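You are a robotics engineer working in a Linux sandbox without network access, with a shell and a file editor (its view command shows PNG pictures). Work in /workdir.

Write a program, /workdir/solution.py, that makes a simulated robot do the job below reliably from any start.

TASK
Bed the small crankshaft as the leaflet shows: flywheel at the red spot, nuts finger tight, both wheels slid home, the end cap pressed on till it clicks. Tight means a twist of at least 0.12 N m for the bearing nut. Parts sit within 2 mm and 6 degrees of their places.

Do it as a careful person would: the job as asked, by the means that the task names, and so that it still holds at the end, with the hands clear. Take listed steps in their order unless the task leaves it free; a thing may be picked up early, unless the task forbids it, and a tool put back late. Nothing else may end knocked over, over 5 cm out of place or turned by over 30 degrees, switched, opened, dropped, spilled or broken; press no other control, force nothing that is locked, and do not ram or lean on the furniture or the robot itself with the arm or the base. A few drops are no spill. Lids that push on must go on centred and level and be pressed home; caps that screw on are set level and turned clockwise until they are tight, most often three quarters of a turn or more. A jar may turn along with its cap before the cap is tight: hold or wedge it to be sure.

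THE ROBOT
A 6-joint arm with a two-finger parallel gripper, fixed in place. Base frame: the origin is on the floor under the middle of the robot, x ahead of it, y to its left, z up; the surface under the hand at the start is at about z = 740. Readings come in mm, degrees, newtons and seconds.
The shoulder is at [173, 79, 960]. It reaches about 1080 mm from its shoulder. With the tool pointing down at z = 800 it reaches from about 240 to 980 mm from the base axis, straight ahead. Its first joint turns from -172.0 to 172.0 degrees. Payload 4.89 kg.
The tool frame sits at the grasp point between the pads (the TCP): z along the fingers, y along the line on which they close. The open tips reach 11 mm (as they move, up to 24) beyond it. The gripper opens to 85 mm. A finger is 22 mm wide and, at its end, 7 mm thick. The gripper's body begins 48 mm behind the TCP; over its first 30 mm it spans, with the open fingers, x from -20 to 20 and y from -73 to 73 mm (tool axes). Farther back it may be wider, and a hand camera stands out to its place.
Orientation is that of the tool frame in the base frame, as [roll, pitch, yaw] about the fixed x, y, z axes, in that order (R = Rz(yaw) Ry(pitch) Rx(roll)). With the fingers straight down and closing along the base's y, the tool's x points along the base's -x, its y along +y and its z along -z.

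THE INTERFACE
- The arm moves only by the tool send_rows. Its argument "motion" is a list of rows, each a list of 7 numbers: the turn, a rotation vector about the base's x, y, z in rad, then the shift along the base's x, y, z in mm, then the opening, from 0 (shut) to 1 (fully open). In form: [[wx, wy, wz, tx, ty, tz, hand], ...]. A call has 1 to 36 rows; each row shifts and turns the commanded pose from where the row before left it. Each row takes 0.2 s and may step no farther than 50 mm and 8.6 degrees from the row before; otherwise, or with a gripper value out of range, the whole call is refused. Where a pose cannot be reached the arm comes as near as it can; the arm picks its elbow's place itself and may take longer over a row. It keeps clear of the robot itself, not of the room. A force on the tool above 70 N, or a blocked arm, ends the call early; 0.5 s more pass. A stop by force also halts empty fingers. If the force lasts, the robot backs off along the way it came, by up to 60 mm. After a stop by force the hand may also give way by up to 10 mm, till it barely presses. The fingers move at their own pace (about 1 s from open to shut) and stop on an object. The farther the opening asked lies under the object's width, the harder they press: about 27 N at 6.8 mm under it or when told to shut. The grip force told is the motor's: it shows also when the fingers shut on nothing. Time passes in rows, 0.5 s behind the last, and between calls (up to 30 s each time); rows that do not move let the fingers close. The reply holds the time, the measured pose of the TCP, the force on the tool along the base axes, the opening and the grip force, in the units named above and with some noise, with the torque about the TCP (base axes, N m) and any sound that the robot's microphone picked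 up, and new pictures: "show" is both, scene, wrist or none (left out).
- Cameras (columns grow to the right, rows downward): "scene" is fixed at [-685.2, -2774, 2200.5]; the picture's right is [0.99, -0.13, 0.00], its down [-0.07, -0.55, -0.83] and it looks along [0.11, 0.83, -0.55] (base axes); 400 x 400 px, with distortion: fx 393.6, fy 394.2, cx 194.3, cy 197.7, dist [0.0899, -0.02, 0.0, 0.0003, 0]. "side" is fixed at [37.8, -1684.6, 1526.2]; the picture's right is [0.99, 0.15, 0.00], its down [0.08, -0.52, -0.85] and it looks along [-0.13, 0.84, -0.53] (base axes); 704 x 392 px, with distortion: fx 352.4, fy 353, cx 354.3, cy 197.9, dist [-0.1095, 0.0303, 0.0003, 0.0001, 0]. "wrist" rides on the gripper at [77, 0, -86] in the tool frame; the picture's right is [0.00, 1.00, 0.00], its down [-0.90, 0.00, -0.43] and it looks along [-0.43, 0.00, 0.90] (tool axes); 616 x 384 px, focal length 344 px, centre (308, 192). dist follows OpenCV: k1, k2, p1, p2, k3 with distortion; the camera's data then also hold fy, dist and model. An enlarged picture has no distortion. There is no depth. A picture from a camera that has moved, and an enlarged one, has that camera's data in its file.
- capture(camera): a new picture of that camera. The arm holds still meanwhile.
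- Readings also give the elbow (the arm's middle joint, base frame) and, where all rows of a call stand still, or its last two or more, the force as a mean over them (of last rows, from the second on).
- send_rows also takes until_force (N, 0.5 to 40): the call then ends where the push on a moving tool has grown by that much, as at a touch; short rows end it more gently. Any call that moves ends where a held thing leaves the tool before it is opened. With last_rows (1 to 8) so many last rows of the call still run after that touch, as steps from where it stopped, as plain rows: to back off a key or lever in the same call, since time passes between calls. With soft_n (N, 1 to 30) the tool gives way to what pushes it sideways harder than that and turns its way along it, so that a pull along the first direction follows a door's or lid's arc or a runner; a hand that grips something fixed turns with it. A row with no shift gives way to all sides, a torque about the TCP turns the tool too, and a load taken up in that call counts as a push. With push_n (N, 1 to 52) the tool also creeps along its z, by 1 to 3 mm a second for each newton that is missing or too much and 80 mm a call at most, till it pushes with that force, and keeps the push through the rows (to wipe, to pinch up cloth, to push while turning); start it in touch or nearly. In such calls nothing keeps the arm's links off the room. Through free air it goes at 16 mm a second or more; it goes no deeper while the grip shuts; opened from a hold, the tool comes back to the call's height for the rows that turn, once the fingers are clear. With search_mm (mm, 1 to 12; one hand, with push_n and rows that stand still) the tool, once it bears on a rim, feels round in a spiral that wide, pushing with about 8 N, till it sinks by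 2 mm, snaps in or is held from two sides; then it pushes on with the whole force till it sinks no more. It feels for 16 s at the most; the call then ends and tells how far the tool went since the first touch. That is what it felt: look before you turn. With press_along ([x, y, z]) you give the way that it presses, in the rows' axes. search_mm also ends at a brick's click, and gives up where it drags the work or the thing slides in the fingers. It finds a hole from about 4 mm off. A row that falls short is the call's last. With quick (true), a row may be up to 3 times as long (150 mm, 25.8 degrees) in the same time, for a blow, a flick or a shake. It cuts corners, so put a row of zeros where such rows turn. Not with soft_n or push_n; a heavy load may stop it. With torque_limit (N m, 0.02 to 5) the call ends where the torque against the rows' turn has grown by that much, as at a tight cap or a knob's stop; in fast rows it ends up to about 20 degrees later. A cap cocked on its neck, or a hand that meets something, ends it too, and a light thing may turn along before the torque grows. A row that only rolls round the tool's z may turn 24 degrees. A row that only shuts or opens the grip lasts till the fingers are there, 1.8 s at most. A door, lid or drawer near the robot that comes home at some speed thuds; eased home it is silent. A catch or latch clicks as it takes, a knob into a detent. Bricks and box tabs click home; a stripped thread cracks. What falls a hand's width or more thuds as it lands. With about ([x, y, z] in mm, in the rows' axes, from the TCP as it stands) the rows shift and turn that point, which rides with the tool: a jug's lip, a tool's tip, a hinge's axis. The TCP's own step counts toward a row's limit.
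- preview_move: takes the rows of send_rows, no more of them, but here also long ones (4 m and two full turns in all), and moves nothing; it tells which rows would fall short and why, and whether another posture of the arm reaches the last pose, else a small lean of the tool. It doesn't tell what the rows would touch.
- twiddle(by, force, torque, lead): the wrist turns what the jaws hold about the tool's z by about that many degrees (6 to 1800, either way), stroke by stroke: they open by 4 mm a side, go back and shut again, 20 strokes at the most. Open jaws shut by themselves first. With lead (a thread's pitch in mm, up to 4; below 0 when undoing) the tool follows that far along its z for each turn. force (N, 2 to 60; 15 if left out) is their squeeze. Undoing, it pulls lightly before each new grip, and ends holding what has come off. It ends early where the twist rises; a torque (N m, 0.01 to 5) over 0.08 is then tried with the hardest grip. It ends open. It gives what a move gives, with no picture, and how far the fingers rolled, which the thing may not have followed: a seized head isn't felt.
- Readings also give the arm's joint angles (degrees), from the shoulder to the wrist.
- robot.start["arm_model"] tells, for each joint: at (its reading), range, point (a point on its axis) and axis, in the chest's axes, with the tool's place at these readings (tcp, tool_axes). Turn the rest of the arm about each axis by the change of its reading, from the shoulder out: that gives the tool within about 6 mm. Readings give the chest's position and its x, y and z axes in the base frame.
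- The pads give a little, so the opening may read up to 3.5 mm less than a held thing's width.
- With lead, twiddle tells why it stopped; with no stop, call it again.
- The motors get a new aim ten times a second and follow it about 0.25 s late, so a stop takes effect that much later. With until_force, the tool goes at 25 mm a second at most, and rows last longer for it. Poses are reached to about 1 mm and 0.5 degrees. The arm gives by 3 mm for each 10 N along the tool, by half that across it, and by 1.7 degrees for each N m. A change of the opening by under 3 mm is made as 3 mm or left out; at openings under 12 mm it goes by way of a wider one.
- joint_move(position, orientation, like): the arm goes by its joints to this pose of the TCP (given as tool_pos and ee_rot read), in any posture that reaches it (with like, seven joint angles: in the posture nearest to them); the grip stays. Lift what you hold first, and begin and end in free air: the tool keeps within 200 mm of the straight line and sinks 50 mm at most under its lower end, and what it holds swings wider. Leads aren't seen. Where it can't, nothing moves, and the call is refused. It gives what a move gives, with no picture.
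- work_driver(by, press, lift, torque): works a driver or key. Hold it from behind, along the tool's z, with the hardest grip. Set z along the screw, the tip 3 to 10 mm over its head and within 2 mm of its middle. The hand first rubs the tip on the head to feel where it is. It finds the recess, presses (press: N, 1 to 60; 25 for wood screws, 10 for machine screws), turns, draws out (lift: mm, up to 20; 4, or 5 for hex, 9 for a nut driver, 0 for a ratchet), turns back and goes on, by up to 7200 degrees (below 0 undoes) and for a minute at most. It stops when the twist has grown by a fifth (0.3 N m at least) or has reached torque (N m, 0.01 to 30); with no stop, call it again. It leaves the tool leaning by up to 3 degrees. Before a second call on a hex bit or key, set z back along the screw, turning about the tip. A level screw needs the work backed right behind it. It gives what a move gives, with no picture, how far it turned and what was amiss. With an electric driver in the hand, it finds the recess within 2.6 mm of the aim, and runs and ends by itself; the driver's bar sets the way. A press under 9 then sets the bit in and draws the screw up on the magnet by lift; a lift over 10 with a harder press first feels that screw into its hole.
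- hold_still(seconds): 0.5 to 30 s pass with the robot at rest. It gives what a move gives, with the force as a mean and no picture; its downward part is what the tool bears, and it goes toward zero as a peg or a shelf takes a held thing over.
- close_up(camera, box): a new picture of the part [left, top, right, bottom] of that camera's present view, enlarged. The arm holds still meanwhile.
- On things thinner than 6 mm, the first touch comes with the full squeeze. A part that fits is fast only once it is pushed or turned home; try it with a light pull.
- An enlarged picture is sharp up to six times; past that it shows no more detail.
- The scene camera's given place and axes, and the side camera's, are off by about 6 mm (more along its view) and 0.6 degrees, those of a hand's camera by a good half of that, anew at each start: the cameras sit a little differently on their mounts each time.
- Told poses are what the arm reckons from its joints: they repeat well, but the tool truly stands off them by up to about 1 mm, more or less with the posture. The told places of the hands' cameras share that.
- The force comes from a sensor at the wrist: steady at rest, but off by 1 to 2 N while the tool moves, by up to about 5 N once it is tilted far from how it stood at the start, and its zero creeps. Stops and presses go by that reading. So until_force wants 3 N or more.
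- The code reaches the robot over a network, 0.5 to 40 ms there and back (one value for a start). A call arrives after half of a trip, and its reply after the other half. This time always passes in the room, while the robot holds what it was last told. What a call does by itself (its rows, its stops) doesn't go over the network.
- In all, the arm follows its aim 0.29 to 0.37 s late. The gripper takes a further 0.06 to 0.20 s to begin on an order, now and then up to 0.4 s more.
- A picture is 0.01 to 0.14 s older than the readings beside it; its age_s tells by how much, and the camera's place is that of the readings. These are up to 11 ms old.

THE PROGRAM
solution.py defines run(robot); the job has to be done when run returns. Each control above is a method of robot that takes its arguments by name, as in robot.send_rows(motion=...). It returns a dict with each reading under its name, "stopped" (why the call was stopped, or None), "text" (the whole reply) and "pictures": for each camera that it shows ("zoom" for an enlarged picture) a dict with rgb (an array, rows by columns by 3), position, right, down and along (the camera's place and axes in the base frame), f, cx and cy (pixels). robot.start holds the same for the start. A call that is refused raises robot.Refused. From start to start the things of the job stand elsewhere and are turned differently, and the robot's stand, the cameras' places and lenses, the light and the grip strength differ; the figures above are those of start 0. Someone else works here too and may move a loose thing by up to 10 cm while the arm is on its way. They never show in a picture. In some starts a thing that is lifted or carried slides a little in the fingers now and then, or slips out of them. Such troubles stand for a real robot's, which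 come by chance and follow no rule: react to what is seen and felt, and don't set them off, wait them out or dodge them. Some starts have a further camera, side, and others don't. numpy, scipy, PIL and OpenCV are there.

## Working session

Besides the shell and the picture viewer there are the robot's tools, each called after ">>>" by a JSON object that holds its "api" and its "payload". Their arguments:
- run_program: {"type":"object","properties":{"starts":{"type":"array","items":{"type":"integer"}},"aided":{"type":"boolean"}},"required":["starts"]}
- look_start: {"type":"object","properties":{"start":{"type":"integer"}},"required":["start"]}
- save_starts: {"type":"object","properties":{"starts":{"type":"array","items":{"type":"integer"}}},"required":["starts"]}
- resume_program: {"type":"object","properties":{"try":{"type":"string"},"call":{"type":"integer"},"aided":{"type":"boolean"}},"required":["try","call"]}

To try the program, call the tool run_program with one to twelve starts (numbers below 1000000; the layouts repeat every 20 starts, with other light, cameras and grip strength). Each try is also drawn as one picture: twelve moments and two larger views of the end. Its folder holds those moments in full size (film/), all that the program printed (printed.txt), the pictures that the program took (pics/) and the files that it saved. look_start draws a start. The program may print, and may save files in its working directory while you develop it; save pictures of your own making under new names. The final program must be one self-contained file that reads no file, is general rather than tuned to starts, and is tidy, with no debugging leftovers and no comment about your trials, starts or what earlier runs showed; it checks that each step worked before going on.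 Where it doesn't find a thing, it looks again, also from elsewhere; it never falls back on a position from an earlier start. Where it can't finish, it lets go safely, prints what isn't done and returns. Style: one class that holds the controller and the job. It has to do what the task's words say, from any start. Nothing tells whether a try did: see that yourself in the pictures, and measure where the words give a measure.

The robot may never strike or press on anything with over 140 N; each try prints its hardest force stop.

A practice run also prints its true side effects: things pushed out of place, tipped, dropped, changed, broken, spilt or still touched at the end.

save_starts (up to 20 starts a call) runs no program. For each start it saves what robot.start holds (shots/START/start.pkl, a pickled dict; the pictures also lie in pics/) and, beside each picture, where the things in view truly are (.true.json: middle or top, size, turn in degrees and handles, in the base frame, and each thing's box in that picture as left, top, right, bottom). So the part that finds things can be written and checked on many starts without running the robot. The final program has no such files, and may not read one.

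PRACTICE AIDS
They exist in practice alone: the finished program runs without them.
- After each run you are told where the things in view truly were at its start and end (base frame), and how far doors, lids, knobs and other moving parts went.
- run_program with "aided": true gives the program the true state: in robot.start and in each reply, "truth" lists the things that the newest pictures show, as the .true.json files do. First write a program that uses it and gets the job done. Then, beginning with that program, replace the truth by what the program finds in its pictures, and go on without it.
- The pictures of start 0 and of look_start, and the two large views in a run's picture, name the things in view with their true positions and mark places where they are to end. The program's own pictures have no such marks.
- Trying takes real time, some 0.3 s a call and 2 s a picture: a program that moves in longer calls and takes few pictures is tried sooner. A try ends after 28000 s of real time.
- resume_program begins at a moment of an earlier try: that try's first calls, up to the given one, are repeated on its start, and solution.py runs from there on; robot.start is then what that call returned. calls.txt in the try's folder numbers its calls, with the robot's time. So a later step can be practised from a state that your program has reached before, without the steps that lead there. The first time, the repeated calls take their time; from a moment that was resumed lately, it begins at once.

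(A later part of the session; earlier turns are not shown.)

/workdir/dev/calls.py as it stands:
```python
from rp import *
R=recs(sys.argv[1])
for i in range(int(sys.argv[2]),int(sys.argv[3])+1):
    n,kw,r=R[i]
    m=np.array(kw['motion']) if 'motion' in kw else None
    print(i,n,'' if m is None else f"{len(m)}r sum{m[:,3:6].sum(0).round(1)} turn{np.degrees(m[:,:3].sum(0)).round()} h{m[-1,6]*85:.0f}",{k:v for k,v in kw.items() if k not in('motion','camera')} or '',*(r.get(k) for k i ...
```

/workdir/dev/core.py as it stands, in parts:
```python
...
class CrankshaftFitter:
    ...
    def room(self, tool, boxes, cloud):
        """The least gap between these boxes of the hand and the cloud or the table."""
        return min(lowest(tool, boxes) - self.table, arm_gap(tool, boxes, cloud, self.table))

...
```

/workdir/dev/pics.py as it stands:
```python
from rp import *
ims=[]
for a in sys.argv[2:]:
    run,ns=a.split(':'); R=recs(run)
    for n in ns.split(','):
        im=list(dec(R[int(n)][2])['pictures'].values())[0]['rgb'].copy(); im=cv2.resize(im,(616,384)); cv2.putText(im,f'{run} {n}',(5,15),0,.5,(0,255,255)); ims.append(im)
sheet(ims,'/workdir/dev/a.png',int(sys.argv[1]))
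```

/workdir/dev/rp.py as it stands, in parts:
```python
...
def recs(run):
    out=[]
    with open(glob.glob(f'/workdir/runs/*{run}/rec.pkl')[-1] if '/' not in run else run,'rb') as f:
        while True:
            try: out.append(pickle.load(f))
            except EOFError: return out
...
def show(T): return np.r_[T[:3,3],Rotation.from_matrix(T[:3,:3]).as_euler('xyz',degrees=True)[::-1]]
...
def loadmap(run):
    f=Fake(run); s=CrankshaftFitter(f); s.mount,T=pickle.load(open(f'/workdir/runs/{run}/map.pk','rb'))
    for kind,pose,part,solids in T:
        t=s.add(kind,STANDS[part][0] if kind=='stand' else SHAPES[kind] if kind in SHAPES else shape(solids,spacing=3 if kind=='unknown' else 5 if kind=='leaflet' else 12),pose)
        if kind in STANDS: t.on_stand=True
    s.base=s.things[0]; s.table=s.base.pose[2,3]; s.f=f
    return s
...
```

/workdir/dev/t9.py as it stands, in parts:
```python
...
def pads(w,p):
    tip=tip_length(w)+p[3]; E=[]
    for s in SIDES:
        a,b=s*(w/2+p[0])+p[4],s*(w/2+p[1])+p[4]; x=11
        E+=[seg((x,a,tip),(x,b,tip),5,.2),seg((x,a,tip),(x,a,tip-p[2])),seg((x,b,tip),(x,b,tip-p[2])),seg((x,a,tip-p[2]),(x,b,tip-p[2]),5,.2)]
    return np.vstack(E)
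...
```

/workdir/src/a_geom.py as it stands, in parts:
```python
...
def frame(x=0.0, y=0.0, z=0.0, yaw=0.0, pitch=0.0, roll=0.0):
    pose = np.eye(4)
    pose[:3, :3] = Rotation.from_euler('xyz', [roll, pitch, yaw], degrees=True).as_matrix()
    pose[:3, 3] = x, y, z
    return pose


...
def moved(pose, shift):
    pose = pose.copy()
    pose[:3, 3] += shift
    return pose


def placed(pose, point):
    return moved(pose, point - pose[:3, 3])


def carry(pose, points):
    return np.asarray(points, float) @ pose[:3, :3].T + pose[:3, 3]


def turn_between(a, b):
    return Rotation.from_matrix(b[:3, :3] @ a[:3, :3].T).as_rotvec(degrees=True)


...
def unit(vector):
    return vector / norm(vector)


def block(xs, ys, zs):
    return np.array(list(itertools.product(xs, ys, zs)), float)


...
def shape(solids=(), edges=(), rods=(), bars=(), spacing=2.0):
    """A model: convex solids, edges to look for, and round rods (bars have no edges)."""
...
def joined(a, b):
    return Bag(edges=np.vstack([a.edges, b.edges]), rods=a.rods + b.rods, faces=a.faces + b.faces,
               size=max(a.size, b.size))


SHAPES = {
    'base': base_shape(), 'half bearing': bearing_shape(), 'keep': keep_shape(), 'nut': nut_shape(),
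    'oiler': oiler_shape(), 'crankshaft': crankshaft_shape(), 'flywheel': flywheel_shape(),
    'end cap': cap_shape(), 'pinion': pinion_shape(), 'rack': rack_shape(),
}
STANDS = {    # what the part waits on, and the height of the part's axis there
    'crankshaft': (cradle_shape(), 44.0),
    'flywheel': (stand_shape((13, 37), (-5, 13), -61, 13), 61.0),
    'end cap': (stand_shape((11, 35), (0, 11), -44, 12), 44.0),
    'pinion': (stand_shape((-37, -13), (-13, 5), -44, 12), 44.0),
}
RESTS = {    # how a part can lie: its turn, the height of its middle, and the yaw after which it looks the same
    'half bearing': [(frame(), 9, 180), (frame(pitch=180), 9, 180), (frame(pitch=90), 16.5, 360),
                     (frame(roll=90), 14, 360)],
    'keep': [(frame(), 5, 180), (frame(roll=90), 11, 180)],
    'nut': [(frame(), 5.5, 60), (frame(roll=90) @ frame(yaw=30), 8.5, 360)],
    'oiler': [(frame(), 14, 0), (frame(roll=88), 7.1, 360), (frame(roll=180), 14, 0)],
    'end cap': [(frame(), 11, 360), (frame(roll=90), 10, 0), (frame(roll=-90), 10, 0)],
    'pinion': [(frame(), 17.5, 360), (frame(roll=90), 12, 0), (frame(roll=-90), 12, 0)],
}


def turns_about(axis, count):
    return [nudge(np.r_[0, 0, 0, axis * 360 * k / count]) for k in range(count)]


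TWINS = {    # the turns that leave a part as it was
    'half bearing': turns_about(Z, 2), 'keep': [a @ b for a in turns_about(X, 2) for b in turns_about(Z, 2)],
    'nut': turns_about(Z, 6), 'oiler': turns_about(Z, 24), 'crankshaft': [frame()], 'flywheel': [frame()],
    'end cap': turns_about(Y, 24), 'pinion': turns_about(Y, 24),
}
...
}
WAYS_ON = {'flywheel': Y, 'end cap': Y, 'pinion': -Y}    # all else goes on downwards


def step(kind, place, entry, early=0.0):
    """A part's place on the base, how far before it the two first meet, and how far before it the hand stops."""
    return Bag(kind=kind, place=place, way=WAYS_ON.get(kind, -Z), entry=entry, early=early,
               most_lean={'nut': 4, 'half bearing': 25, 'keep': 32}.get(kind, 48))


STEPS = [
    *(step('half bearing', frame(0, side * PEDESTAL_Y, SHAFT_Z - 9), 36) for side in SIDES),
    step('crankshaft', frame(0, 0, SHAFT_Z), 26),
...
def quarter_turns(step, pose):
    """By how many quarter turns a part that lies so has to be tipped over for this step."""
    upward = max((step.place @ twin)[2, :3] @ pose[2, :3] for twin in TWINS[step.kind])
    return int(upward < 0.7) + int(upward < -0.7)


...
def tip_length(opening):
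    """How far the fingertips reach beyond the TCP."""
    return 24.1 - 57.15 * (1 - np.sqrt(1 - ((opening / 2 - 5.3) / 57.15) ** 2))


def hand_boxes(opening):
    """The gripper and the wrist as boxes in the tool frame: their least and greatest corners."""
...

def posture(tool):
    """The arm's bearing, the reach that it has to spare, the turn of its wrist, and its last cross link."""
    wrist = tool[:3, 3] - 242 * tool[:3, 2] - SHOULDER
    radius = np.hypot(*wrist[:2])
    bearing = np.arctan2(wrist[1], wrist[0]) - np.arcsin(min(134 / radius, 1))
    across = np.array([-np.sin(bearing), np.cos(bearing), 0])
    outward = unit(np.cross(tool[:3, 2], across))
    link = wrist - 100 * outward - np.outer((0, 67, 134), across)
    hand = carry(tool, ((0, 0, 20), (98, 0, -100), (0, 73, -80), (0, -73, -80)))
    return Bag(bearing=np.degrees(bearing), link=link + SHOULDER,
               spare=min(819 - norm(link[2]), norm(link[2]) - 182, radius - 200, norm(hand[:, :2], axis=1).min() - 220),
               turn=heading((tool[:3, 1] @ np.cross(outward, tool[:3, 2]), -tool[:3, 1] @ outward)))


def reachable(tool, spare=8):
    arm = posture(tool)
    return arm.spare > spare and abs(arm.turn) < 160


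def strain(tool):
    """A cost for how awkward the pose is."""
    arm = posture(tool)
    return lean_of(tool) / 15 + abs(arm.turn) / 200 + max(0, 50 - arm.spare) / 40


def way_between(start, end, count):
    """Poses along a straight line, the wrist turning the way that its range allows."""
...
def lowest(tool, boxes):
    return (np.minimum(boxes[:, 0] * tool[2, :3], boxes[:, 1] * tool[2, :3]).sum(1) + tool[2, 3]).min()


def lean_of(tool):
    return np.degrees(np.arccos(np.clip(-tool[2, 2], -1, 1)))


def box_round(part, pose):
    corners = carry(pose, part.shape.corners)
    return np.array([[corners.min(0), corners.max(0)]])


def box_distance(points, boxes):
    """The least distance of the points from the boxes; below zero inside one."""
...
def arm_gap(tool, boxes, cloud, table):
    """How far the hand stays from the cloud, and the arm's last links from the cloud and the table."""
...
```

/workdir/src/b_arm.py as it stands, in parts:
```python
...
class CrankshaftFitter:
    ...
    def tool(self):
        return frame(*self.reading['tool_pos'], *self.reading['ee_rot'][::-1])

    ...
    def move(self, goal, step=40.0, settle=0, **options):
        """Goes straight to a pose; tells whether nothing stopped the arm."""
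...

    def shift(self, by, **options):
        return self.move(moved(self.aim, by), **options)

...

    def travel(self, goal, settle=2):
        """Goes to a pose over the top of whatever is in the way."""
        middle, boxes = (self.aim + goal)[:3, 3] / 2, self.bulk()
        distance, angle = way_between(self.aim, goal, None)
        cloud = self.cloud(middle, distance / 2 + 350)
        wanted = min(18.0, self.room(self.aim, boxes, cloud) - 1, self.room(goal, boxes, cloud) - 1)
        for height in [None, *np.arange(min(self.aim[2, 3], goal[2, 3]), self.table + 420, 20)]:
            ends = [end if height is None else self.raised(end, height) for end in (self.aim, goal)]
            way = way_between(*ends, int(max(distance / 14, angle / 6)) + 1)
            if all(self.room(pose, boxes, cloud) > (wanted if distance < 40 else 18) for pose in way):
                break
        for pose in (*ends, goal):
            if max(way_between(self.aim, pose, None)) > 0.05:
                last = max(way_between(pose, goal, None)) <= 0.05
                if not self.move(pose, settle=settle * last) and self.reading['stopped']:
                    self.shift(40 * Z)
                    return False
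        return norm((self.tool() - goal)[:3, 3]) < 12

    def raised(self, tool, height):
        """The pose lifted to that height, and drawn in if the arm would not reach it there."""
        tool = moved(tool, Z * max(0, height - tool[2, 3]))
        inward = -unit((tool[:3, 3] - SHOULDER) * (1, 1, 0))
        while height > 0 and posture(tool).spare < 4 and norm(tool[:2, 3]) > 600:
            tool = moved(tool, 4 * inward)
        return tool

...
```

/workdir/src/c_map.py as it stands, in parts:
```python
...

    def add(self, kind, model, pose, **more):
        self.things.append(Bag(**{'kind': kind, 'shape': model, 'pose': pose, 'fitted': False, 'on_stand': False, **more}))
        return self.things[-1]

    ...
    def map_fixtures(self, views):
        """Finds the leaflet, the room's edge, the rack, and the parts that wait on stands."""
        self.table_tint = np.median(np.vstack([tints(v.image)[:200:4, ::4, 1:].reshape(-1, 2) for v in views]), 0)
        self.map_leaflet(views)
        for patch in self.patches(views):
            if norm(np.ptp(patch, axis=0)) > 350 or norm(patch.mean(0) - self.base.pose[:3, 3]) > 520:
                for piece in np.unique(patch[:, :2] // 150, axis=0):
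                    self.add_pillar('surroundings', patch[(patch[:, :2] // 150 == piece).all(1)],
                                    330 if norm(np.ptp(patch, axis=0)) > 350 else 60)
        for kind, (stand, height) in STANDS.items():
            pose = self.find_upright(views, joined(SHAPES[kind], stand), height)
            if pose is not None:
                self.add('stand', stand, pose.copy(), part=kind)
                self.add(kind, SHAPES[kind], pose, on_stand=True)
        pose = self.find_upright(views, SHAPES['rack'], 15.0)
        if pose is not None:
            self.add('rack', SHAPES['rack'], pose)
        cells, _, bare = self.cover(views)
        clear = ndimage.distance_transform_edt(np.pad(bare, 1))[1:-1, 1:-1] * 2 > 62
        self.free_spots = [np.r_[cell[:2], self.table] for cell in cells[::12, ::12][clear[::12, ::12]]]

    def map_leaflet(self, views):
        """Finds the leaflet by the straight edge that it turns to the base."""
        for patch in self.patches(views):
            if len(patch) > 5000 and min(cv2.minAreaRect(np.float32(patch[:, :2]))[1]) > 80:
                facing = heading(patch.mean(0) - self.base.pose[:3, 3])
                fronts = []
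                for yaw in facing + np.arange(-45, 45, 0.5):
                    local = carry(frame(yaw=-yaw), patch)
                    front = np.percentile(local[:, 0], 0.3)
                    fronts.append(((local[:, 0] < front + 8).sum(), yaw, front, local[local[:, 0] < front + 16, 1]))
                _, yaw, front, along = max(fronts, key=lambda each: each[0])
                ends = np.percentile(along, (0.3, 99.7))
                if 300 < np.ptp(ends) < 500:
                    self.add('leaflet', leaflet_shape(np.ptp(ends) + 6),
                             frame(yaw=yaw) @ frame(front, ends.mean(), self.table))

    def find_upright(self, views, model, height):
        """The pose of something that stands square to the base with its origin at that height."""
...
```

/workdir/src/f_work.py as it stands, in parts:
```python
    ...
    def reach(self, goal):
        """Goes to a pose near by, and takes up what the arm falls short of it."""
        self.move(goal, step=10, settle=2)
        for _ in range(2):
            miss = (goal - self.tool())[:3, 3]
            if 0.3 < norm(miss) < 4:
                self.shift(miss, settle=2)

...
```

```bash
cd /workdir && sed -n '/^\[32[0-9]\] == plan oiler/,$p' runs/021_start78/log.txt | cut -c1-220 | head -50; echo; tail -5 runs/021_start74/log.txt | cut -c1-250; grep remap runs/021_start74/log.txt | cut -c1-400; cd dev; python - <<'E'
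from rp import *
for run in sorted(glob.glob('/workdir/runs/021_*')):
    R=recs(os.path.basename(run))
    for i,(n,kw,r) in enumerate(R):
        if 'snap' in str(r.get('heard')): print(run[-7:],[round(norm(R[k][2]['ft_force'][:2]),1) for k in range(i-3,i+1)])
E
```

```text
[323] == plan oiler ([161.6, 68.4, 13.7, 0.1, -0.0, -0.0], 'cost 0.2', 'in_hand', [0.0, 0.0, 23.1, 165.0, 0.0, 180.0], 27) 
[327] still_there False [0.0, 0.0, 0.0, 0.0, 0.0, 0.0]
[327] !! lose oiler [162.  68.  14.] not held None
[327] take None   [161.3, 68.4, 91.6]
[334] remap [('oile', [132.9, 161.2, 13.9, 0.1, -0.0, 180.0])]
[334] == plan oiler ([57.1, 213.5, 13.7, 0.1, -0.0, -0.0], 'cost 0.2', 'in_hand', [0.0, 0.0, 23.1, 180.0, 0.0, 180.0], 27) 
[337] still_there True [0.1, -0.2, -0.0, 0.0, -0.0, 0.0]
[341] take None   [56.9, 213.7, 91.8]
[345] see_held [-0.7 -0.1 -0.1] [ 0.1 -3.2  0. ] w 15.1
[346] base_in_view [-0.1, 0.2, 0.1, 0.1]
[346] offer [0.5, -50.1, 130.4, 150.1, -3.2, 179.9]
[351] press clock: 1149.5 tool_pos: [562.2, -141.1, 869.9] ee_rot: [179.4, -3.2, 149.9] ft_force: [1.1, 0.1, -0.2] mean force: [0.66, 0.1, 6.91] wrist_torque: [-0.03, 0.12, 0.0] width: 15.1 gripper_force: 37.2 jo
[351] slide_on True off [ 1.6 -1.1 -0.3] F [ 1.  0. -0.] stopped in row 5: it sank and bears again, or is held from two sides; the commanded pose is now the measured one
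[355] base_in_view [0.2, 0.7, 0.1, 0.0]
[355] inspect ('short -0.5 share 0.96', [0.9, -49.7, 107.6, 0.0, -1.5, -1.2])
[355] == plan oiler ([132.9, 161.2, 13.9, 0.1, -0.0, 180.0], 'cost 4.7', 'in_hand', [2.8, 0.0, 25.9, -125.3, 30.0, 35.3], 27) ASIDE
[359] still_there True [0.4, -0.4, 0.0, 0.0, 0.0, -0.0]
[364] !! lose oiler [133. 162.  14.] not held None
[364] take None   [174.4, 203.9, 68.9]
[375] remap [('oile', [127.3, 157.1, 13.9, 0.1, -0.0, 180.0])]
[375] == plan oiler ([127.3, 157.1, 13.9, 0.1, -0.0, 180.0], 'cost 4.6', 'in_hand', [-2.8, -0.0, 25.9, 159.2, -43.1, 14.5], 27) ASIDE
[380] still_there True [0.8, 0.0, 0.2, 0.0, 0.0, -0.0]
[384] take None   [70.5, 171.1, 70.5]
[385] see_held [-9.4  0.3 12.3] [-0.1 15.1  0.1] w 13.2
[391] put_aside None   [243.9, 304.0, 84.9]
[391] == plan oiler ([220.0, 280.0, 7.1, -44.9, -0.0, 88.0], 'cost 0.6', 'in_hand', [-0.0, 0.0, 23.1, -90.0, 0.0, -92.0], 27) ASIDE
[394] still_there False [0.3, 0.1, -1.6, 0.0, 1.4, 0.0]
[394] !! lose oiler [221. 281.   7.] not held None
[394] take None   [220.0, 280.1, 85.5]
[404] remap [('oile', [226.1, 285.9, 6.9, -44.0, -0.0, 88.0])]
[404] == plan oiler ([226.1, 285.9, 6.9, -44.0, -0.0, 88.0], 'cost 1.1', 'in_hand', [0.0, 0.0, 23.1, 90.0, 0.0, -92.0], 27) ASIDE
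[408] still_there True [0.5, -0.0, 0.7, 0.0, 0.9, 0.0]
[412] take None   [227.0, 284.9, 84.3]
[413] see_held [-5.3  0.4  8.1] [0.  8.  0.1] w 14.0
[417] put_aside None   [204.6, 279.4, 80.2]
[417] == plan oiler ([220.0, 280.0, 7.1, 90.1, 0.0, 88.0], 'cost 0.4', 'in_hand', [0.0, 0.0, 23.1, 90.0, 0.0, -92.0], 27) ASIDE
[420] still_there True [0.4, -0.1, -0.9, -0.0, -0.6, 0.0]
[424] take None   [219.1, 279.9, 84.4]
[425] see_held [-0.   0.2  0. ] [-0.  0.  0.] w 15.7
[429] put_aside None   [220.6, 280.0, 74.0]
[429] == plan oiler ([220.0, 280.0, 7.1, 90.1, 0.0, 88.0], 'cost 0.4', 'in_hand', [0.0, 0.0, 23.1, 90.0, 0.0, -92.0], 27) ASIDE
[432] still_there True [-1.8, -0.0, 0.1, -0.0, -0.9, 0.0]
[436] take None   [219.7, 278.2, 85.0]
[437] see_held [-0.9 -0.   0.1] [-0.  0.  0.] w 14.0
[441] put_aside None   [218.9, 280.1, 74.1]
[441] == plan oiler ([220.0, 280.0, 7.1, 90.1, 0.0, 88.0], 'cost 0.4', 'in_hand', [0.0, 0.0, 23.1, 90.0, 0.0, -92.0], 27) ASIDE
[444] still_there False [0.8, -0.0, -0.2, -0.1, -1.6, 0.0]
[444] !! lose oiler [220. 281.   7.] not held None
[444] take None   [219.9, 280.2, 84.9]
[454] remap [('oile', [219.6, 282.1, 7.0, 91.2, 0.0, 88.0])]

[427] offer [4.5, 46.8, 131.6, 150.1, -15.0, 180.0]
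[431] slide_on True off [-0.3 -0.3  1.3] F [ 0. -1.  7.] None
[435] base_in_view [-0.2, -0.1, -0.2, 0.0]
[435] inspect ('short -0.3 share 0.98', [-0.2, 49.4, 107.5, 0.1, -1.6, -1.1])
[435] == plan flywheel None 
[197] remap [('keep', [-198.8, 90.3, 4.3, 163.5, 0.0, 0.0]), ('unkn', [-367.0, 145.8, -0.0, 0.2, -0.0, -0.0])]
[236] remap [('keep', [36.8, 395.9, 4.5, 9.7, -0.0, -0.0])]
[340] remap [('nut', [73.0, 94.9, 5.6, 19.6, -0.0, -0.0])]
[373] remap [('nut', [-77.6, 209.3, 5.6, 14.5, -0.0, -0.0]), ('unkn', [-367.7, 140.5, -0.0, 0.2, -0.0, -0.0]), ('unkn', [-368.9, 324.0, -0.0, 0.2, -0.0, -0.0])]
start62 [np.float64(1.1), np.float64(3.3), np.float64(7.2), np.float64(10.4)]
start63 [np.float64(1.2), np.float64(1.9), np.float64(7.0), np.float64(8.9)]
start64 [np.float64(1.7), np.float64(5.8), np.float64(11.6), np.float64(14.8)]
start65 [np.float64(1.2), np.float64(5.0), np.float64(8.5), np.float64(12.0)]
start66 [np.float64(2.1), np.float64(4.9), np.float64(10.4), np.float64(12.3)]
start68 [np.float64(0.8), np.float64(2.4), np.float64(6.5), np.float64(8.7)]
start70 [np.float64(0.8), np.float64(0.4), np.float64(5.5), np.float64(7.6)]
start72 [np.float64(0.3), np.float64(0.5), np.float64(4.8), np.float64(8.6)]
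start75 [np.float64(1.3), np.float64(4.8), np.float64(8.1), np.float64(11.4)]
```

```bash
cd /workdir/dev && python calls.py 021_start78 327 375 | grep -E "close_up|capture" | cut -c1-60; python pics.py 3 021_start78:334,337,359,375,385,413; python - <<'E'
from rp import *
s=loadmap('021_start74'); B=inv(s.base.pose)
for t in s.things: print(t.kind, show(B@t.pose).round())
E
```

```text
327 close_up  {'box': [225, 135, 403, 246]}
330 capture  
332 capture  
334 close_up  {'box': [201, 67, 411, 198]}
337 close_up  {'box': [223, 134, 401, 245]}
345 close_up  {'box': [204, 179, 428, 318]}
346 close_up  {'box': [51, 55, 576, 383]}
355 close_up  {'box': [140, 28, 476, 237]}
359 close_up  {'box': [224, 129, 400, 238]}
367 capture  
369 capture  
371 close_up  {'box': [204, 68, 412, 198]}
375 close_up  {'box': [201, 64, 414, 197]}
base [ 0.  0.  0. -0.  0.  0.]
leaflet [237. -21.   0.  -3.  -0.  -0.]
surroundings [-328.  607.   -0.    0.   -0.   -0.]
surroundings [-235.  610.   -0.    0.   -0.   -0.]
surroundings [-86. 611.  -0.   0.  -0.  -0.]
surroundings [ 63. 611.  -0.   0.  -0.  -0.]
surroundings [213. 611.  -0.   0.  -0.  -0.]
surroundings [353. 611.  -0.   0.  -0.  -0.]
surroundings [ -30. -533.    0.    0.   -0.   -0.]
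surroundings [ -27. -500.    0.    0.   -0.   -0.]
surroundings [   3. -531.    0.    0.   -0.   -0.]
surroundings [   1. -502.    0.    0.   -0.   -0.]
surroundings [  90. -532.    0.    0.   -0.   -0.]
surroundings [  91. -501.    0.    0.   -0.   -0.]
surroundings [ 185. -556.    0.    0.   -0.   -0.]
surroundings [ 266. -552.    0.    0.   -0.   -0.]
surroundings [ 345. -552.    0.    0.   -0.   -0.]
stand [121.   0.  45.   0.  -0.  -0.]
crankshaft [ 0.  0. 75. -0.  0.  0.]
stand [   5. -225.   62.    0.   -0.   -0.]
stand [ 136. -212.   44.    1.   -0.   -0.]
end cap [ 136. -212.   44.    1.   -0.   -0.]
stand [129. 324.  44.   1.  -0.  -0.]
pinion [129. 324.  44.   1.  -0.  -0.]
rack [-11. 329.  16.  -0.  -0.  -0.]
half bearing [ 0. 50. 66. -0.  0.  0.]
half bearing [  0. -50.  84. 180.   0. 180.]
oiler [  0.  50. 108.  -0.   0.   0.]
nut [-27. -50. 109.  -0.   0.   0.]
nut [ 27.  50. 109.  -0.   0.   0.]
nut [ 27. -50. 109.  -0.   0.   0.]
oiler [  0. -50. 108.  -0.   0.   0.]
half bearing [  0. -50.  66.  -0.   0.   0.]
half bearing [  0.  50.  84. 180.   0. 180.]
keep [  0. -50.  98.  -0.   0.   0.]
keep [ 0. 50. 98. -0.  0.  0.]
nut [-27.  50. 109.  -0.   0.   0.]
unknown [-368.  141.   -0.    0.   -0.   -0.]
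unknown [-369.  324.   -0.    0.   -0.   -0.]
```

View /workdir/dev/a.png

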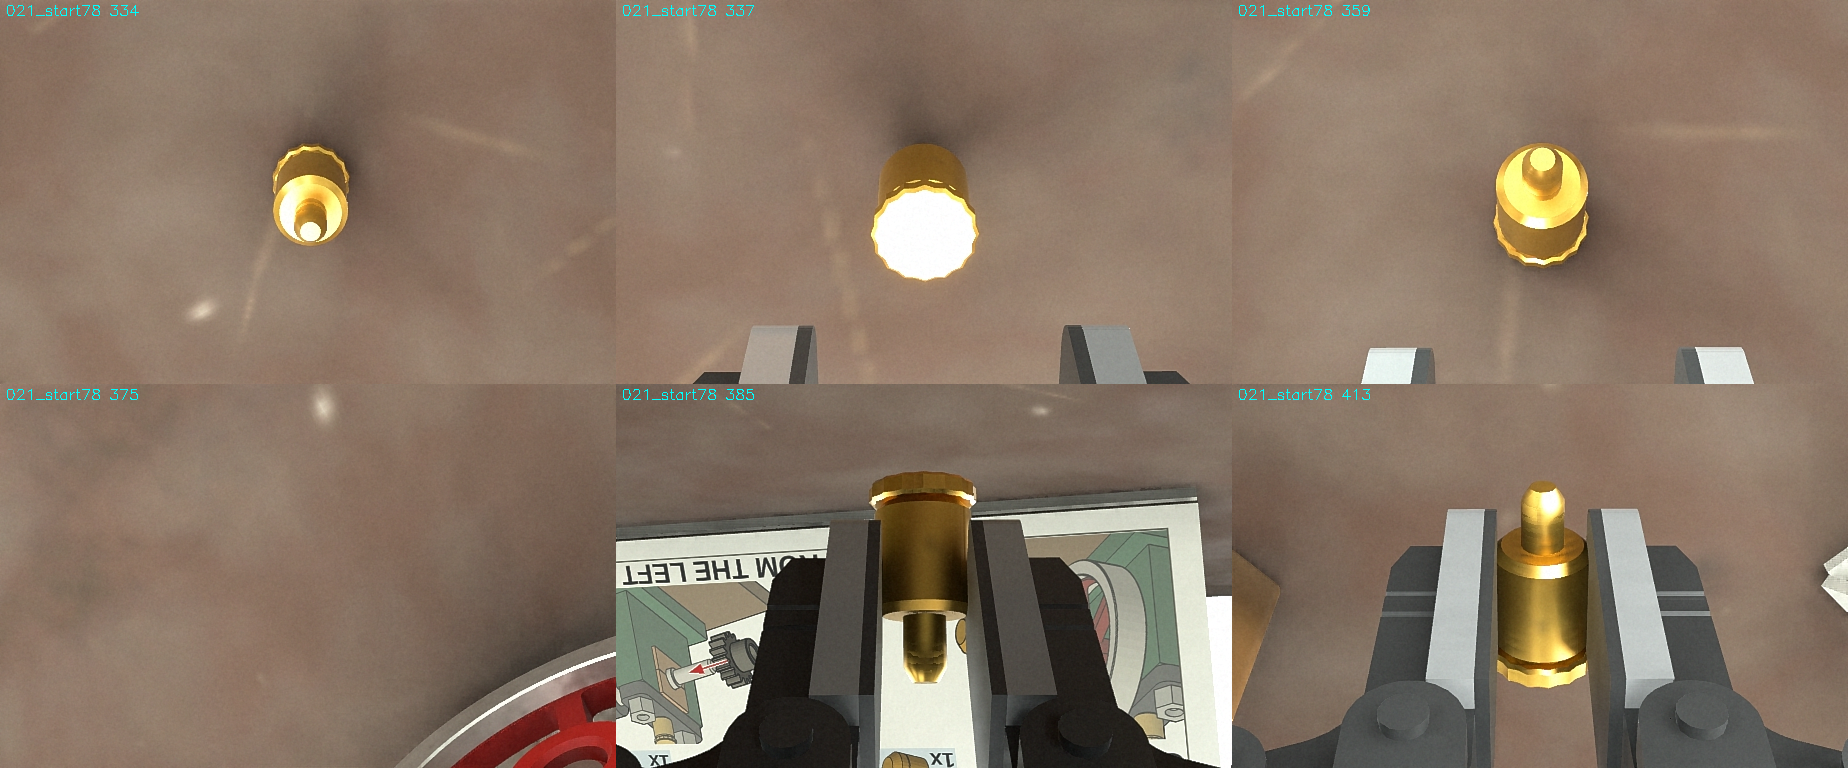

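```bash
cd /workdir && python - <<'E'
import re
def sub(p,a,b,c=1):
    s=open(p).read(); assert a in s,(p,a); open(p,'w').write(s.replace(a,b,c))
def between(p,a,b,new):
    s=open(p).read(); i=s.index(a); j=s.index(b,i) if b else len(s); open(p,'w').write(s[:i]+new+s[j:])
A='src/a_geom.py'
between(A,"RESTS = {","def turns_about",'''RESTS = {    # how a part can lie: its turn, the height of its middle, and the yaw after which it looks the same
    'half bearing': [(frame(), 9, 180), (frame(pitch=180), 9, 180), (frame(pitch=90), 16.5, 360),
                     (frame(roll=90), 14, 360)],
    'keep': [(frame(), 5, 180), (frame(roll=90), 11, 180)],
    'nut': [(frame(), 5.5, 60), (frame(roll=90) @ frame(yaw=30), 8.5, 360)],
    'oiler': [(frame(), 14, 0), (frame(roll=88), 7.1, 360), (frame(roll=180), 14, 0)],
    'crankshaft': [(frame(pitch=84.8), 14, 360), (frame(pitch=-84.8), 14, 360)],
    'flywheel': [(frame(), 50, 180), (frame(roll=90), 12, 0)],
    'end cap': [(frame(), 11, 360), (frame(roll=90), 10, 0), (frame(roll=-90), 10, 0)],
    'pinion': [(frame(), 17.5, 360), (frame(roll=90), 12, 0), (frame(roll=-90), 12, 0)],
}


''')
between(A,"TWINS = {","WAYS_ON =",'''def hold(axis, width, face, point=(0, 0, 0), depth=0.0, cost=0.0):
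    """A grip: the closing axis, the width, the faces that the pads press on (as the corners of a flat
    box midway between them), a point between the pads, how far the tips go past it, and a cost."""
    spans = [np.linspace(low, high, int((high - low) / 1.5) + 1) for low, high in zip(*face)]
    return Bag(axis=axis, width=width, face=block(*spans), point=point, depth=depth, cost=cost)


TWINS = {    # the turns that leave a part as it was
    'half bearing': turns_about(Z, 2), 'keep': [a @ b for a in turns_about(X, 2) for b in turns_about(Z, 2)],
    'nut': [a @ b for a in turns_about(X, 2) for b in turns_about(Z, 6)], 'oiler': turns_about(Z, 24),
    'crankshaft': [frame()], 'flywheel': [a @ b for a in turns_about(Z, 2) for b in turns_about(Y, 24)],
    'end cap': turns_about(Y, 24), 'pinion': turns_about(Y, 24),
}
GRIPS = {
    'half bearing': [hold(Y, 28, ((-16, 0, -9), (16, 0, 9)), depth=depth, cost=cost)
                     for depth, cost in ((6, 0), (2, 0.2), (-2, 0.4))]
    + [hold(X, 33, ((0, 12, -9), (0, 14, 9)), 7 * Y, depth, cost) for depth, cost in ((6, 5), (0, 6))],
    'keep': [hold(Y, 22, ((-35, 0, -5), (35, 0, 5)), x * X, 3, x / 12) for x in (0, 14, 26)]
    + [hold(X, 78, ((0, -7, -5), (0, 7, 5)), depth=3, cost=6),
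       hold(Z, 10, ((-35, -11, 0), (35, 11, 0)), depth=3, cost=2)],
    'nut': [hold(X, 17, ((0, -4.5, -5.5), (0, 4.5, 5.5)), depth=depth, cost=cost) for depth, cost in ((3.5, 0), (0, 2))]
    + [hold(Y, 19.5, ((-3, 0, -5.5), (3, 0, 5.5)), depth=3.5, cost=2.5),
       hold(Z, 11, ((-7, -7, 0), (7, 7, 0)), depth=3.5, cost=3)],
    'oiler': [hold(Y, 15, ((0, 0, -5), (0, 0, 14)), z * Z, 1, z / 4) for z in (0, 6)]
    + [hold(Z, 28, ((-3, -3, 0), (3, 3, 0)), depth=4, cost=5)],
    'crankshaft': [hold(X, 28, ((0, -18, 0), (0, 18, 0)), depth=9),
                   hold(Y, 36, ((-10, 0, -32), (10, 0, -8)), -21 * Z, 8, 3)],
    'flywheel': [hold(Y, 16, ((-18, 0, 42), (18, 0, 48)), 46 * Z, 16)],
    'end cap': [hold(X, 22, ((0, -6, 0), (0, 10, 0)), -3 * Y, 7),
                hold(Y, 20, ((-6, 0, -6), (6, 0, 6)), depth=5, cost=4)],
    'pinion': [hold(X, 20, ((0, 0, 0), (0, 12, 0)), 13 * Y, 7), hold(X, 34, ((0, -12, 0), (0, 0, 0)), -2 * Y, 7, 2),
               hold(Y, 24, ((-8, 0, -8), (8, 0, 8)), depth=6, cost=4)],
}
''')
between(A,"def step(kind","STEPS = [",'''def step(kind, place, entry, early=0.0):
    """A part's place on the base, how far before it the two first meet, and how far before it the hand lets go."""
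    return Bag(kind=kind, place=place, way=WAYS_ON.get(kind, -Z), entry=entry, early=early,
               twins=turns_about(Y, 36) if kind == 'crankshaft' else TWINS[kind],
               most_lean={'nut': 3, 'half bearing': 25, 'keep': 32}.get(kind, 48))


''')
sub(A,"for twin in TWINS[step.kind])\n    return int(upward","for twin in step.twins)\n    return int(upward")

B='src/b_arm.py'
sub(B,'''    def shift(self, by, **options):''','''    def reach(self, goal, within=1.4, step=40.0):
        """Goes to a pose through free air, and takes up what the arm falls short of it."""
        arrived = self.move(goal, step, settle=2)
        for _ in range(2):
            askew = norm(turn_between(goal, self.tool())) > 1
            if arrived and (askew or norm((goal - self.tool())[:3, 3]) > within):
                self.aim = self.tool() if askew else placed(goal, self.tool()[:3, 3])
                arrived = self.move(goal, settle=2)
        return arrived

    def shift(self, by, **options):''')
between(B,"        for pose in (*ends, goal):","    def raised",'''        for pose in (*ends, goal):
            if max(way_between(self.aim, pose, None)) > 0.05:
                last = max(way_between(pose, goal, None)) <= 0.05
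                if not (self.reach if last else self.move)(pose) and self.reading['stopped']:
                    self.shift(40 * Z)
                    return False
        return norm((self.tool() - goal)[:3, 3]) < 5

''')
sub(B,"def travel(self, goal, settle=2):","def travel(self, goal):")

C='src/c_map.py'
sub(C,"""        self.things.append(Bag(**{'kind': kind, 'shape': model, 'pose': pose, 'fitted': False, 'on_stand': False, **more}))
        return self.things[-1]""","""        \"\"\"Enters a thing in the map. A part may be on a stand, and may have to be drawn off a certain way.\"\"\"
        self.things.append(Bag(kind=kind, shape=model, pose=pose, fitted=False, stand=None, way_off=None))
        return self.things[-1]""")
sub(C,"def add(self, kind, model, pose, **more):","def add(self, kind, model, pose):")
between(C,"        for kind, (stand, height) in STANDS.items():","        pose = self.find_upright(views, SHAPES['rack']","""        for kind in STANDS:
            self.map_stand(views, kind)
""")
sub(C,"    def map_leaflet(self, views):",'''    def map_stand(self, views, kind):
        """Finds the stand of this kind of part, with the part on it or else bare."""
        stand, height = STANDS[kind]
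        pose = self.find_upright(views, joined(SHAPES[kind], stand), height)
        if pose is not None:
            part = self.add(kind, SHAPES[kind], pose)
            part.stand, part.way_off = self.add('stand', stand, pose), -pose[:3, :3] @ WAYS_ON.get(kind, -Z)
        elif (pose := self.find_upright(views, stand, height)) is not None:
            self.add('stand', stand, pose)

    def map_leaflet(self, views):''')
E
sed -n 1,200p dev/t18.py
```

```text
from rp import *
for run in sorted(glob.glob('/workdir/runs/01[78]_*'))[int(sys.argv[1])::2]:
    run=os.path.basename(run); s=loadmap(run); t0=time.time()
    for t in s.things:
        if t.kind=='unknown': t.kind='nut'; t.shape=SHAPES['nut']; t.pose=moved(t.pose,5.5*Z)
    B=s.base.pose
    s.things=[t for t in s.things if not(t.kind=='keep' and t.pose[2,2]<.5)]
    s.free_spots=[carry(B,(x,y,0)) for x in range(-300,-100,24) for y in range(-300,300,24)]
    out=[]
    for st in STEPS:
        for k in range(3):
            g,rests=s.plan(st)
            if g is None: out.append(f'{st.kind}:NONE'); break
            tool=g.part.pose@inv(g.in_hand); m=g.opening-g.width
            if rests:
                T=s.berth_on_table(g.part,g.in_hand,g.width,rests); out.append(f'[{st.kind[:3]} c{g.cost:.1f} w{g.width} MOVE l{lean_of(tool):.0f} m{m:.0f} at{(inv(B)@g.part.pose)[:2,3].round()}]'); g.part.pose=T@g.in_hand; continue
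            T=s.berth_on_base(st,g.in_hand,g.width,B,s.cloud(carry(B,st.place[:3,3]),330,[g.part]))
            out.append(f"{st.kind[:2]}{'' if lean_of(tool)<2 else f'/l{lean_of(tool):.0f}'}{'' if m==12 else f'/m{m:.0f}'}{'' if abs(g.in_hand[0,3])<1 else f'/x{g.in_hand[0,3]:.0f}'}")
            g.part.pose=moved(T@g.in_hand,st.early*B[:3,:3]@st.way); g.part.fitted=True; break
    print(run[4:],round(time.time()-t0),' '.join(out),flush=True)
```

```bash
cd /workdir && cat > dev/ed.py <<'E'
import os; os.chdir('/workdir')
def sub(p,a,b,c=1):
    s=open(p).read(); assert a in s,(p,a); open(p,'w').write(s.replace(a,b,c))
def between(p,a,b,new):
    s=open(p).read(); i=s.index(a); j=s.index(b,i) if b else len(s); open(p,'w').write(s[:i]+new+s[j:])
A,B,C,D,E,F=['src/'+n+'.py' for n in 'a_geom b_arm c_map d_parts e_plan f_work'.split()]
E
cat > src/e_plan.py <<'E'

    # ---- choosing a grip

    def way_off(self, part, tool):
        """The direction in which a part is taken away."""
        return -tool[:3, 2] if part.way_off is None else part.way_off

    def grips(self, part):
        """Ways to close on the part as it lies: cost, tool pose, width and the opening to come with."""
        known = set()
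        for grip, twin, side in itertools.product(GRIPS[part.kind], TWINS[part.kind], SIDES):
            across, spot = side * (part.pose @ twin)[:3, :3] @ grip.axis, carry(part.pose @ twin, grip.point)
            name = tuple(np.round(np.r_[across, spot, grip.depth, grip.width], 2))
            if abs(across[2]) > (0.13 if len(TWINS[part.kind]) > 20 else 0.45) or name in known:
                continue
            known.add(name)
            down = unit(across * across[2] - Z)
            upright, face = frame(*spot), carry(part.pose @ twin, grip.face)
            upright[:3, :3] = np.c_[np.cross(across, down), across, down]
            for lean in np.arange(-60, 61, 7.5):
                leaning = upright @ frame(pitch=lean) @ frame(z=grip.depth - tip_length(grip.width))
                lift = max(0, self.table + 1.5 - lowest(leaning, hand_boxes(grip.width)))
                if lift > 9 or not reachable(leaning):
                    continue
                blind = max(0, -leaning[:3, 0] @ self.way_off(part, leaning))
                again = sum(norm(way_between(leaning, other, None)) < 12 for other in self.failed)
                for aside in (0, -4, 4, -8, 8):
                    tool = moved(leaning, lift * Z + aside * upright[:3, 0])
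                    firmness = purchase(carry(inv(tool), face), grip.width)
                    effort = grip.cost + strain(leaning) + 3 * blind + 1.5 * again + abs(aside) / 3
                    for margin, more in ((12, 0), (8, 1.2), (5, 3)) if firmness > 1.3 else ():
                        yield effort + more + max(0, 3 - firmness), tool, grip.width, min(grip.width + margin, 85)

    def gap_for(self, part, tool, width, opening, cloud):
        """How far the hand stays clear of the cloud, as it comes to the part and goes away with it."""
        hover, least = tool @ frame(z=-HOVER), 4.0
        way_in = [tool @ frame(z=-back) for back in (0, 8, 18, 35)] + [moved(hover, up * Z) for up in (0, 30, 60)]
        way_out = [moved(tool, far * self.way_off(part, tool)) for far in (0, 6, 14, 24, 36)]
        for pose, each in [(pose, opening) for pose in way_in] + [(pose, width) for pose in way_out]:
            least = min(least, arm_gap(pose, hand_boxes(each), cloud, self.table))
            if least < 0.8:
                return 0.0
        own, box = carry(part.pose, part.shape.skin), box_round(part, frame())
        scrape = min(box_distance(carry(inv(pose), own), hand_boxes(opening)) for pose in way_in)
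        if scrape < 1 or not reachable(hover, 2):
            return 0.0
        gaps = [box_distance(carry(inv(pose @ inv(tool) @ part.pose), cloud), box) for pose in way_out]
        return least if part.way_off is not None or min(gaps) > min(gaps[0], 1.5) - 1 else 0.0

    def berth(self, in_hand, width, goals, cloud, most_lean, way=-Z, entry=10.0, slack=0.0):
        """The best tool pose that brings a part so held to one of the goals, if there is one.

        A grip is chosen with no slack, so that there is some to give once the part is in the hand.
        """
        tools = [goal @ inv(in_hand) for goal in goals]
        tools = [tool for tool in tools if lean_of(tool) < most_lean + 10 * slack and reachable(tool, 8 - 6 * slack)
                 and reachable(moved(tool, -(entry + 12) * way), 2 - 2 * slack)]
        for tool in sorted(tools, key=strain):
            poses = [(moved(tool, -far * way), width) for far in np.arange(0, entry + 13, 9)]
            poses += [(tool @ frame(z=-back), width + RELEASE) for back in (0, 10, 25, 45)]
            if all(self.room(pose, hand_boxes(each), cloud) > 0.7 - 2 * slack for pose, each in poses):
                return tool
        return None

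    def berth_on_base(self, step, in_hand, width, base_pose, cloud, slack=0.0):
        """The tool pose at which a part so held is let go on the base."""
        goal = base_pose @ moved(step.place, -step.early * step.way)
        if step.kind == 'nut' and norm(in_hand[:2, 3]) > 1 + slack:
            return None
        return self.berth(in_hand, width, [goal @ twin for twin in step.twins], cloud, step.most_lean,
                          base_pose[:3, :3] @ step.way, step.entry - step.early, slack)

    def open_spots(self, part):
        """A few free spots, apart from each other, that are handy and have room round them; and what is near each."""
        cloud = self.cloud(self.base.pose[:3, 3], 900, [part])[:, :2]
        options = []
        for spot in self.free_spots:
            gap = norm(cloud - spot[:2], axis=1).min()
            if gap > 45 + part.shape.size:
                awkward = abs(norm((spot - SHOULDER)[:2]) - 480) - 2 * min(gap, 110 + part.shape.size)
                options.append((awkward + norm(spot - part.pose[:3, 3]) / 4, spot))
        spots = []
        for _, spot in sorted(options, key=lambda option: option[0]):
            if len(spots) < 5 and all(norm(spot - other) > 100 for other in spots):
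                spots.append(spot)
        return [(spot, self.cloud(spot, 400, [part])) for spot in spots]

    def can_tip(self, step, part, pose):
        """Whether the part, if it lay so, could be gripped for the next quarter turn that it needs."""
        turns = quarter_turns(step, pose)
        rests = [rest[0] @ twin for rest in RESTS[part.kind] for twin in TWINS[part.kind]
                 if quarter_turns(step, rest[0]) < turns]
        ghost = Bag(kind=part.kind, shape=part.shape, pose=pose, way_off=None)
        cloud = self.cloud(pose[:3, 3], 400, [part])
        return not turns or any(
            min(lean_of(rest @ inv(pose) @ tool) for rest in rests) < 48 and self.gap_for(ghost, tool, width, opening, cloud)
            for _, tool, width, opening in self.grips(ghost) if lean_of(tool) > 40 and opening > min(width + 10, 84))

    def table_berths(self, step, part, turns, most_lean):
        """A function that finds a tool pose at which to put the part down so that it needs so many quarter turns."""
        rests = [(turn, height) for turn, height, _ in RESTS[part.kind] if quarter_turns(step, turn) == turns]
        spots, tippable = self.open_spots(part), {}

        def find(in_hand, width, slack=0.0):
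            for (k, (turn, height)), fall in itertools.product(enumerate(rests), (0.5, 4) if turns else (0.5,)):
                twins = [twin for twin in TWINS[part.kind]
                         if lean_of(turn @ twin @ inv(in_hand)) < most_lean + 10 * slack]
                twins = sorted(twins, key=lambda twin: lean_of(turn @ twin @ inv(in_hand)))[:2]
                low = [lowest(frame(z=height + fall) @ turn @ twin @ inv(in_hand), hand_boxes(width)) for twin in twins]
                for spot, cloud in spots if max(low, default=-9) > 0.7 - 2 * slack else ():
                    tools = []
                    for yaw in range(0, 360, 45):
                        rest = frame(*spot + height * Z, yaw) @ turn
                        tool = self.berth(in_hand, width, [moved(rest, fall * Z) @ twin for twin in twins], cloud,
                                          most_lean, slack=slack)
                        tools += [(strain(tool), (*spot, yaw, k), rest, tool)] if tool is not None else []
                    for _, name, rest, tool in sorted(tools, key=lambda each: each[0]):
                        if name not in tippable:
                            tippable[name] = self.can_tip(step, part, rest)
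                        if tippable[name]:
                            return tool
            return None
        return find

    def choose_grip(self, part, berth_for):
        """The easiest grip on the part for which berth_for(in_hand, width) finds a pose to let it go at."""
        cloud, best, berths = self.cloud(part.pose[:3, 3], 400, [part]), None, {}
        for cost, tool, width, opening in sorted(self.grips(part), key=lambda option: option[0]):
            if best and cost >= best.cost:
                break
            in_hand, name = inv(tool) @ part.pose, tool.tobytes()
            gap = berths.get(name, True) and self.gap_for(part, tool, width, opening, cloud)
            if gap and not (best and cost + 4 / gap - 1 >= best.cost):
                berths[name] = name in berths or berth_for(in_hand, width) is not None
                if berths[name]:
                    best = Bag(part=part, cost=cost + 4 / gap - 1, in_hand=in_hand, width=width, opening=opening)
        return best

    def plan(self, step):
        """A grip that brings a part to its place, or else to a free spot and nearer to its way up.

        With the second kind comes the function that finds the tool pose at that spot.
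        """
        parts = [thing for thing in self.things if thing.kind == step.kind and not thing.fitted]
        cloud = self.cloud(carry(self.base.pose, step.place[:3, 3]), 400, parts)
        on_base = lambda in_hand, width: self.berth_on_base(step, in_hand, width, self.base.pose, cloud)
        for turns in sorted({quarter_turns(step, part.pose) for part in parts}):
            group = [part for part in parts if quarter_turns(step, part.pose) == turns]
            for fewer, most_lean in [(None, None)] * (turns < 2) + [(1, 48)] * (turns > 0) + [(0, 62), (1, 62)]:
                options = []
                for part in group:
                    aside = None if fewer is None else self.table_berths(step, part, turns - fewer, most_lean)
                    grip = self.choose_grip(part, aside or on_base)
                    options += [(grip, aside)] if grip else []
                if options:
                    return min(options, key=lambda option: option[0].cost
                               + norm((option[0].part.pose - self.base.pose)[:3, 3]) / 1000)
        return None, None
E
python - <<'E'
exec(open('dev/ed.py').read())
sub(A,"""    'nut': [a @ b for a in turns_about(X, 2) for b in turns_about(Z, 6)], 'oiler': turns_about(Z, 24),
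    'crankshaft': [frame()], 'flywheel': [a @ b for a in turns_about(Z, 2) for b in turns_about(Y, 24)],
""","""    'nut': turns_about(Z, 6), 'oiler': turns_about(Z, 24), 'crankshaft': [frame()], 'flywheel': [frame()],
""")
sub(A,"def posture(tool):",'''def purchase(face, width):
    """How widely the points of a face, given in the tool frame, are spread over the pads."""
    face = face[(np.abs(face[:, 0]) < 11) & (face[:, 2] < tip_length(width) - 0.5)]
    return norm(face - face.mean(0), axis=1).mean() if len(face) else 0.0


def posture(tool):''')
E
cat > dev/t18.py <<'E'
from rp import *
for run in sorted(glob.glob('/workdir/runs/01[78]_*'))[int(sys.argv[1])::2]:
    run=os.path.basename(run); s=loadmap(run); t0=time.time()
    for t in s.things:
        if t.kind=='unknown': t.kind='nut'; t.shape=SHAPES['nut']; t.pose=moved(t.pose,5.5*Z)
    B=s.base.pose
    s.things=[t for t in s.things if not(t.kind=='keep' and t.pose[2,2]<.5)]
    out=[]
    for st in STEPS:
        for k in range(3):
            g,aside=s.plan(st)
            if g is None: out.append(f'{st.kind}:NONE'); break
            tool=g.part.pose@inv(g.in_hand); m=g.opening-g.width
            if aside:
                T=aside(g.in_hand,g.width); out.append(f'[{st.kind[:3]} c{g.cost:.1f} w{g.width} MOVE l{lean_of(tool):.0f} m{m:.0f} at{(inv(B)@g.part.pose)[:2,3].round()} to{(inv(B)@T@g.in_hand)[:2,3].round()}]'); g.part.pose=T@g.in_hand; continue
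            T=s.berth_on_base(st,g.in_hand,g.width,B,s.cloud(carry(B,st.place[:3,3]),330,[g.part]))
            out.append(f"{st.kind[:2]}{'' if lean_of(tool)<2 else f'/l{lean_of(tool):.0f}'}{'' if m==12 else f'/m{m:.0f}'}{'' if abs(g.in_hand[0,3])<1 else f'/x{g.in_hand[0,3]:.0f}'}{'' if g.cost<2 else f'/c{g.cost:.0f}w{g.width}'}")
            g.part.pose=moved(T@g.in_hand,st.early*B[:3,:3]@st.way); g.part.fitted=True; break
    print(run[4:],round(time.time()-t0),' '.join(out),flush=True)
E
python - <<'E'
exec(open('dev/ed.py').read())
sub('dev/rp.py',"        if kind in STANDS: t.on_stand=True\n","        if kind in STANDS: t.way_off=-pose[:3,:3]@WAYS_ON.get(kind,-Z)\n")
sub('dev/rp.py',"s.f=f\n","s.f=f\n    s.free_spots=[carry(s.base.pose,(x,y,0)) for x in range(-300,200,24) for y in range(-440,520,24)]\n")
E
cd dev; (python t18.py 0 > /tmp/o0 2>&1 & python t18.py 1 > /tmp/o1 2>&1; wait); cat /tmp/o0 /tmp/o1
```

```text
start43 8 ha ha cr ha ha ke ke nu nu nu nu oi oi fl en/l7/x-3 pi/x-13
start45 28 ha [hal c5.2 w33 MOVE l0 m12 at[ -27. -156.] to[-204. -176.]] ha cr ha ha ke ke nu nu nu nu oi oi fl en/l8/x-3 pi/x-13
start47 31 ha ha cr ha ha ke ke/l8 nu nu nu [nut c4.0 w17 MOVE l53 m12 at[ 122. -221.] to[-204.  -80.]] nu oi oi/l8 fl en/l8/x-3 pi/x-13
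start50 7 ha ha cr ha ha ke ke nu nu nu nu oi oi/l8 fl en/l8/x-3 pi/x-13
start54 12 ha ha cr ha ha ke ke/l30/x-20/c4w22 nu nu nu nu/c4w19.5 oi oi/l15 fl en/l8/x-3 pi/x-13
start58 9 ha ha/l23/x4/c4w28 cr ha ha ke ke nu nu nu nu oi oi fl en/l8/x-3 pi/x-13
start40 7 ha ha cr ha ha ke ke/l23/x-2 nu nu nu nu oi oi fl en/l8/x-3 pi/x-13
start42 11 ha ha cr ha ha ke keep:NONE nu nu nu nu/c4w19.5 oi oi fl en/l8/x-3 pi/x-13
start51 72 ha ha cr ha ha ke ke/l22/x2 nu nu [nut c3.3 w17 MOVE l45 m12 at[ 111. -230.] to[-156. -296.]] nu [nut c4.2 w17 MOVE l15 m12 at[ 126. -164.] to[-156. -296.]] nu oi oi fl en/l8/x-3 pi/x-13
start56 35 ha [hal c7.9 w33 MOVE l15 m12 at[ 74. -53.] to[-180. -320.]] ha cr ha ha ke ke/l23/x-1 nu nu nu nu oi oi/l8 fl en/l8/x-3 pi/x-13
start44 45 ha ha/l23/x7/c8w28 cr ha ha ke ke nu nu nu [nut c7.7 w19.5 MOVE l8 m12 at[ 100. -185.] to[-180. -224.]] nu oi oi fl en/l8/x-3 pi/x-13
start46 23 ha [hal c5.3 w33 MOVE l0 m12 at[120. 260.] to[-156.  472.]] ha cr ha ha ke ke nu nu nu nu oi oi fl en/l8/x-3 pi/x-13
start48 44 ha ha cr ha ha ke ke/l15/x24/c4w22 nu nu nu [nut c2.9 w17 MOVE l38 m12 at[ 140. -224.] to[-180. -176.]] nu oi [oil c0.3 w15 MOVE l0 m12 at[84. 96.] to[-180. -152.]] oi/l45/x1/c5w15 fl en/l8/x-3 pi/x-13
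start52 7 ha ha cr ha ha ke ke/l23/x2/c3w22 nu nu nu nu oi oi fl en/l8/x-3 pi/x-13
start55 7 ha ha cr ha ha ke ke/l8/x14/c2w22 nu nu nu nu oi oi fl en/l8/x-3 pi/x-13
start59 7 ha ha cr ha ha ke ke nu nu nu nu oi oi fl en/l8/x-3 pi/x-13
start41 36 ha ha cr ha ha ke ke nu nu nu [nut c4.7 w19.5 MOVE l8 m12 at[  98. -179.] to[-180. -104.]] nu oi oi/l15 fl en/l7/x-3 pi/x-13
start49 39 ha ha cr ha ha ke ke nu nu nu [nut c4.0 w17 MOVE l53 m12 at[ 108. -215.] to[-180. -224.]] nu oi oi/l8 fl en/l8/x-3 pi/x-13
start53 58 ha ha cr ha ha/l23/c2w28 ke ke nu nu [nut c2.7 w17 MOVE l15 m12 at[ 167. -169.] to[-180.   -8.]] nu [nut c4.9 w19.5 MOVE l8 m12 at[ 119. -230.] to[-180.   -8.]] nu oi oi/l15 fl en/l8/x-3/c2w22 pi/x-13
start57 36 ha ha cr ha ha ke ke nu nu nu [nut c1.1 w17 MOVE l15 m12 at[ 164. -223.] to[-180. -272.]] nu oi oi fl en/l8/x-3 pi/x-13
```

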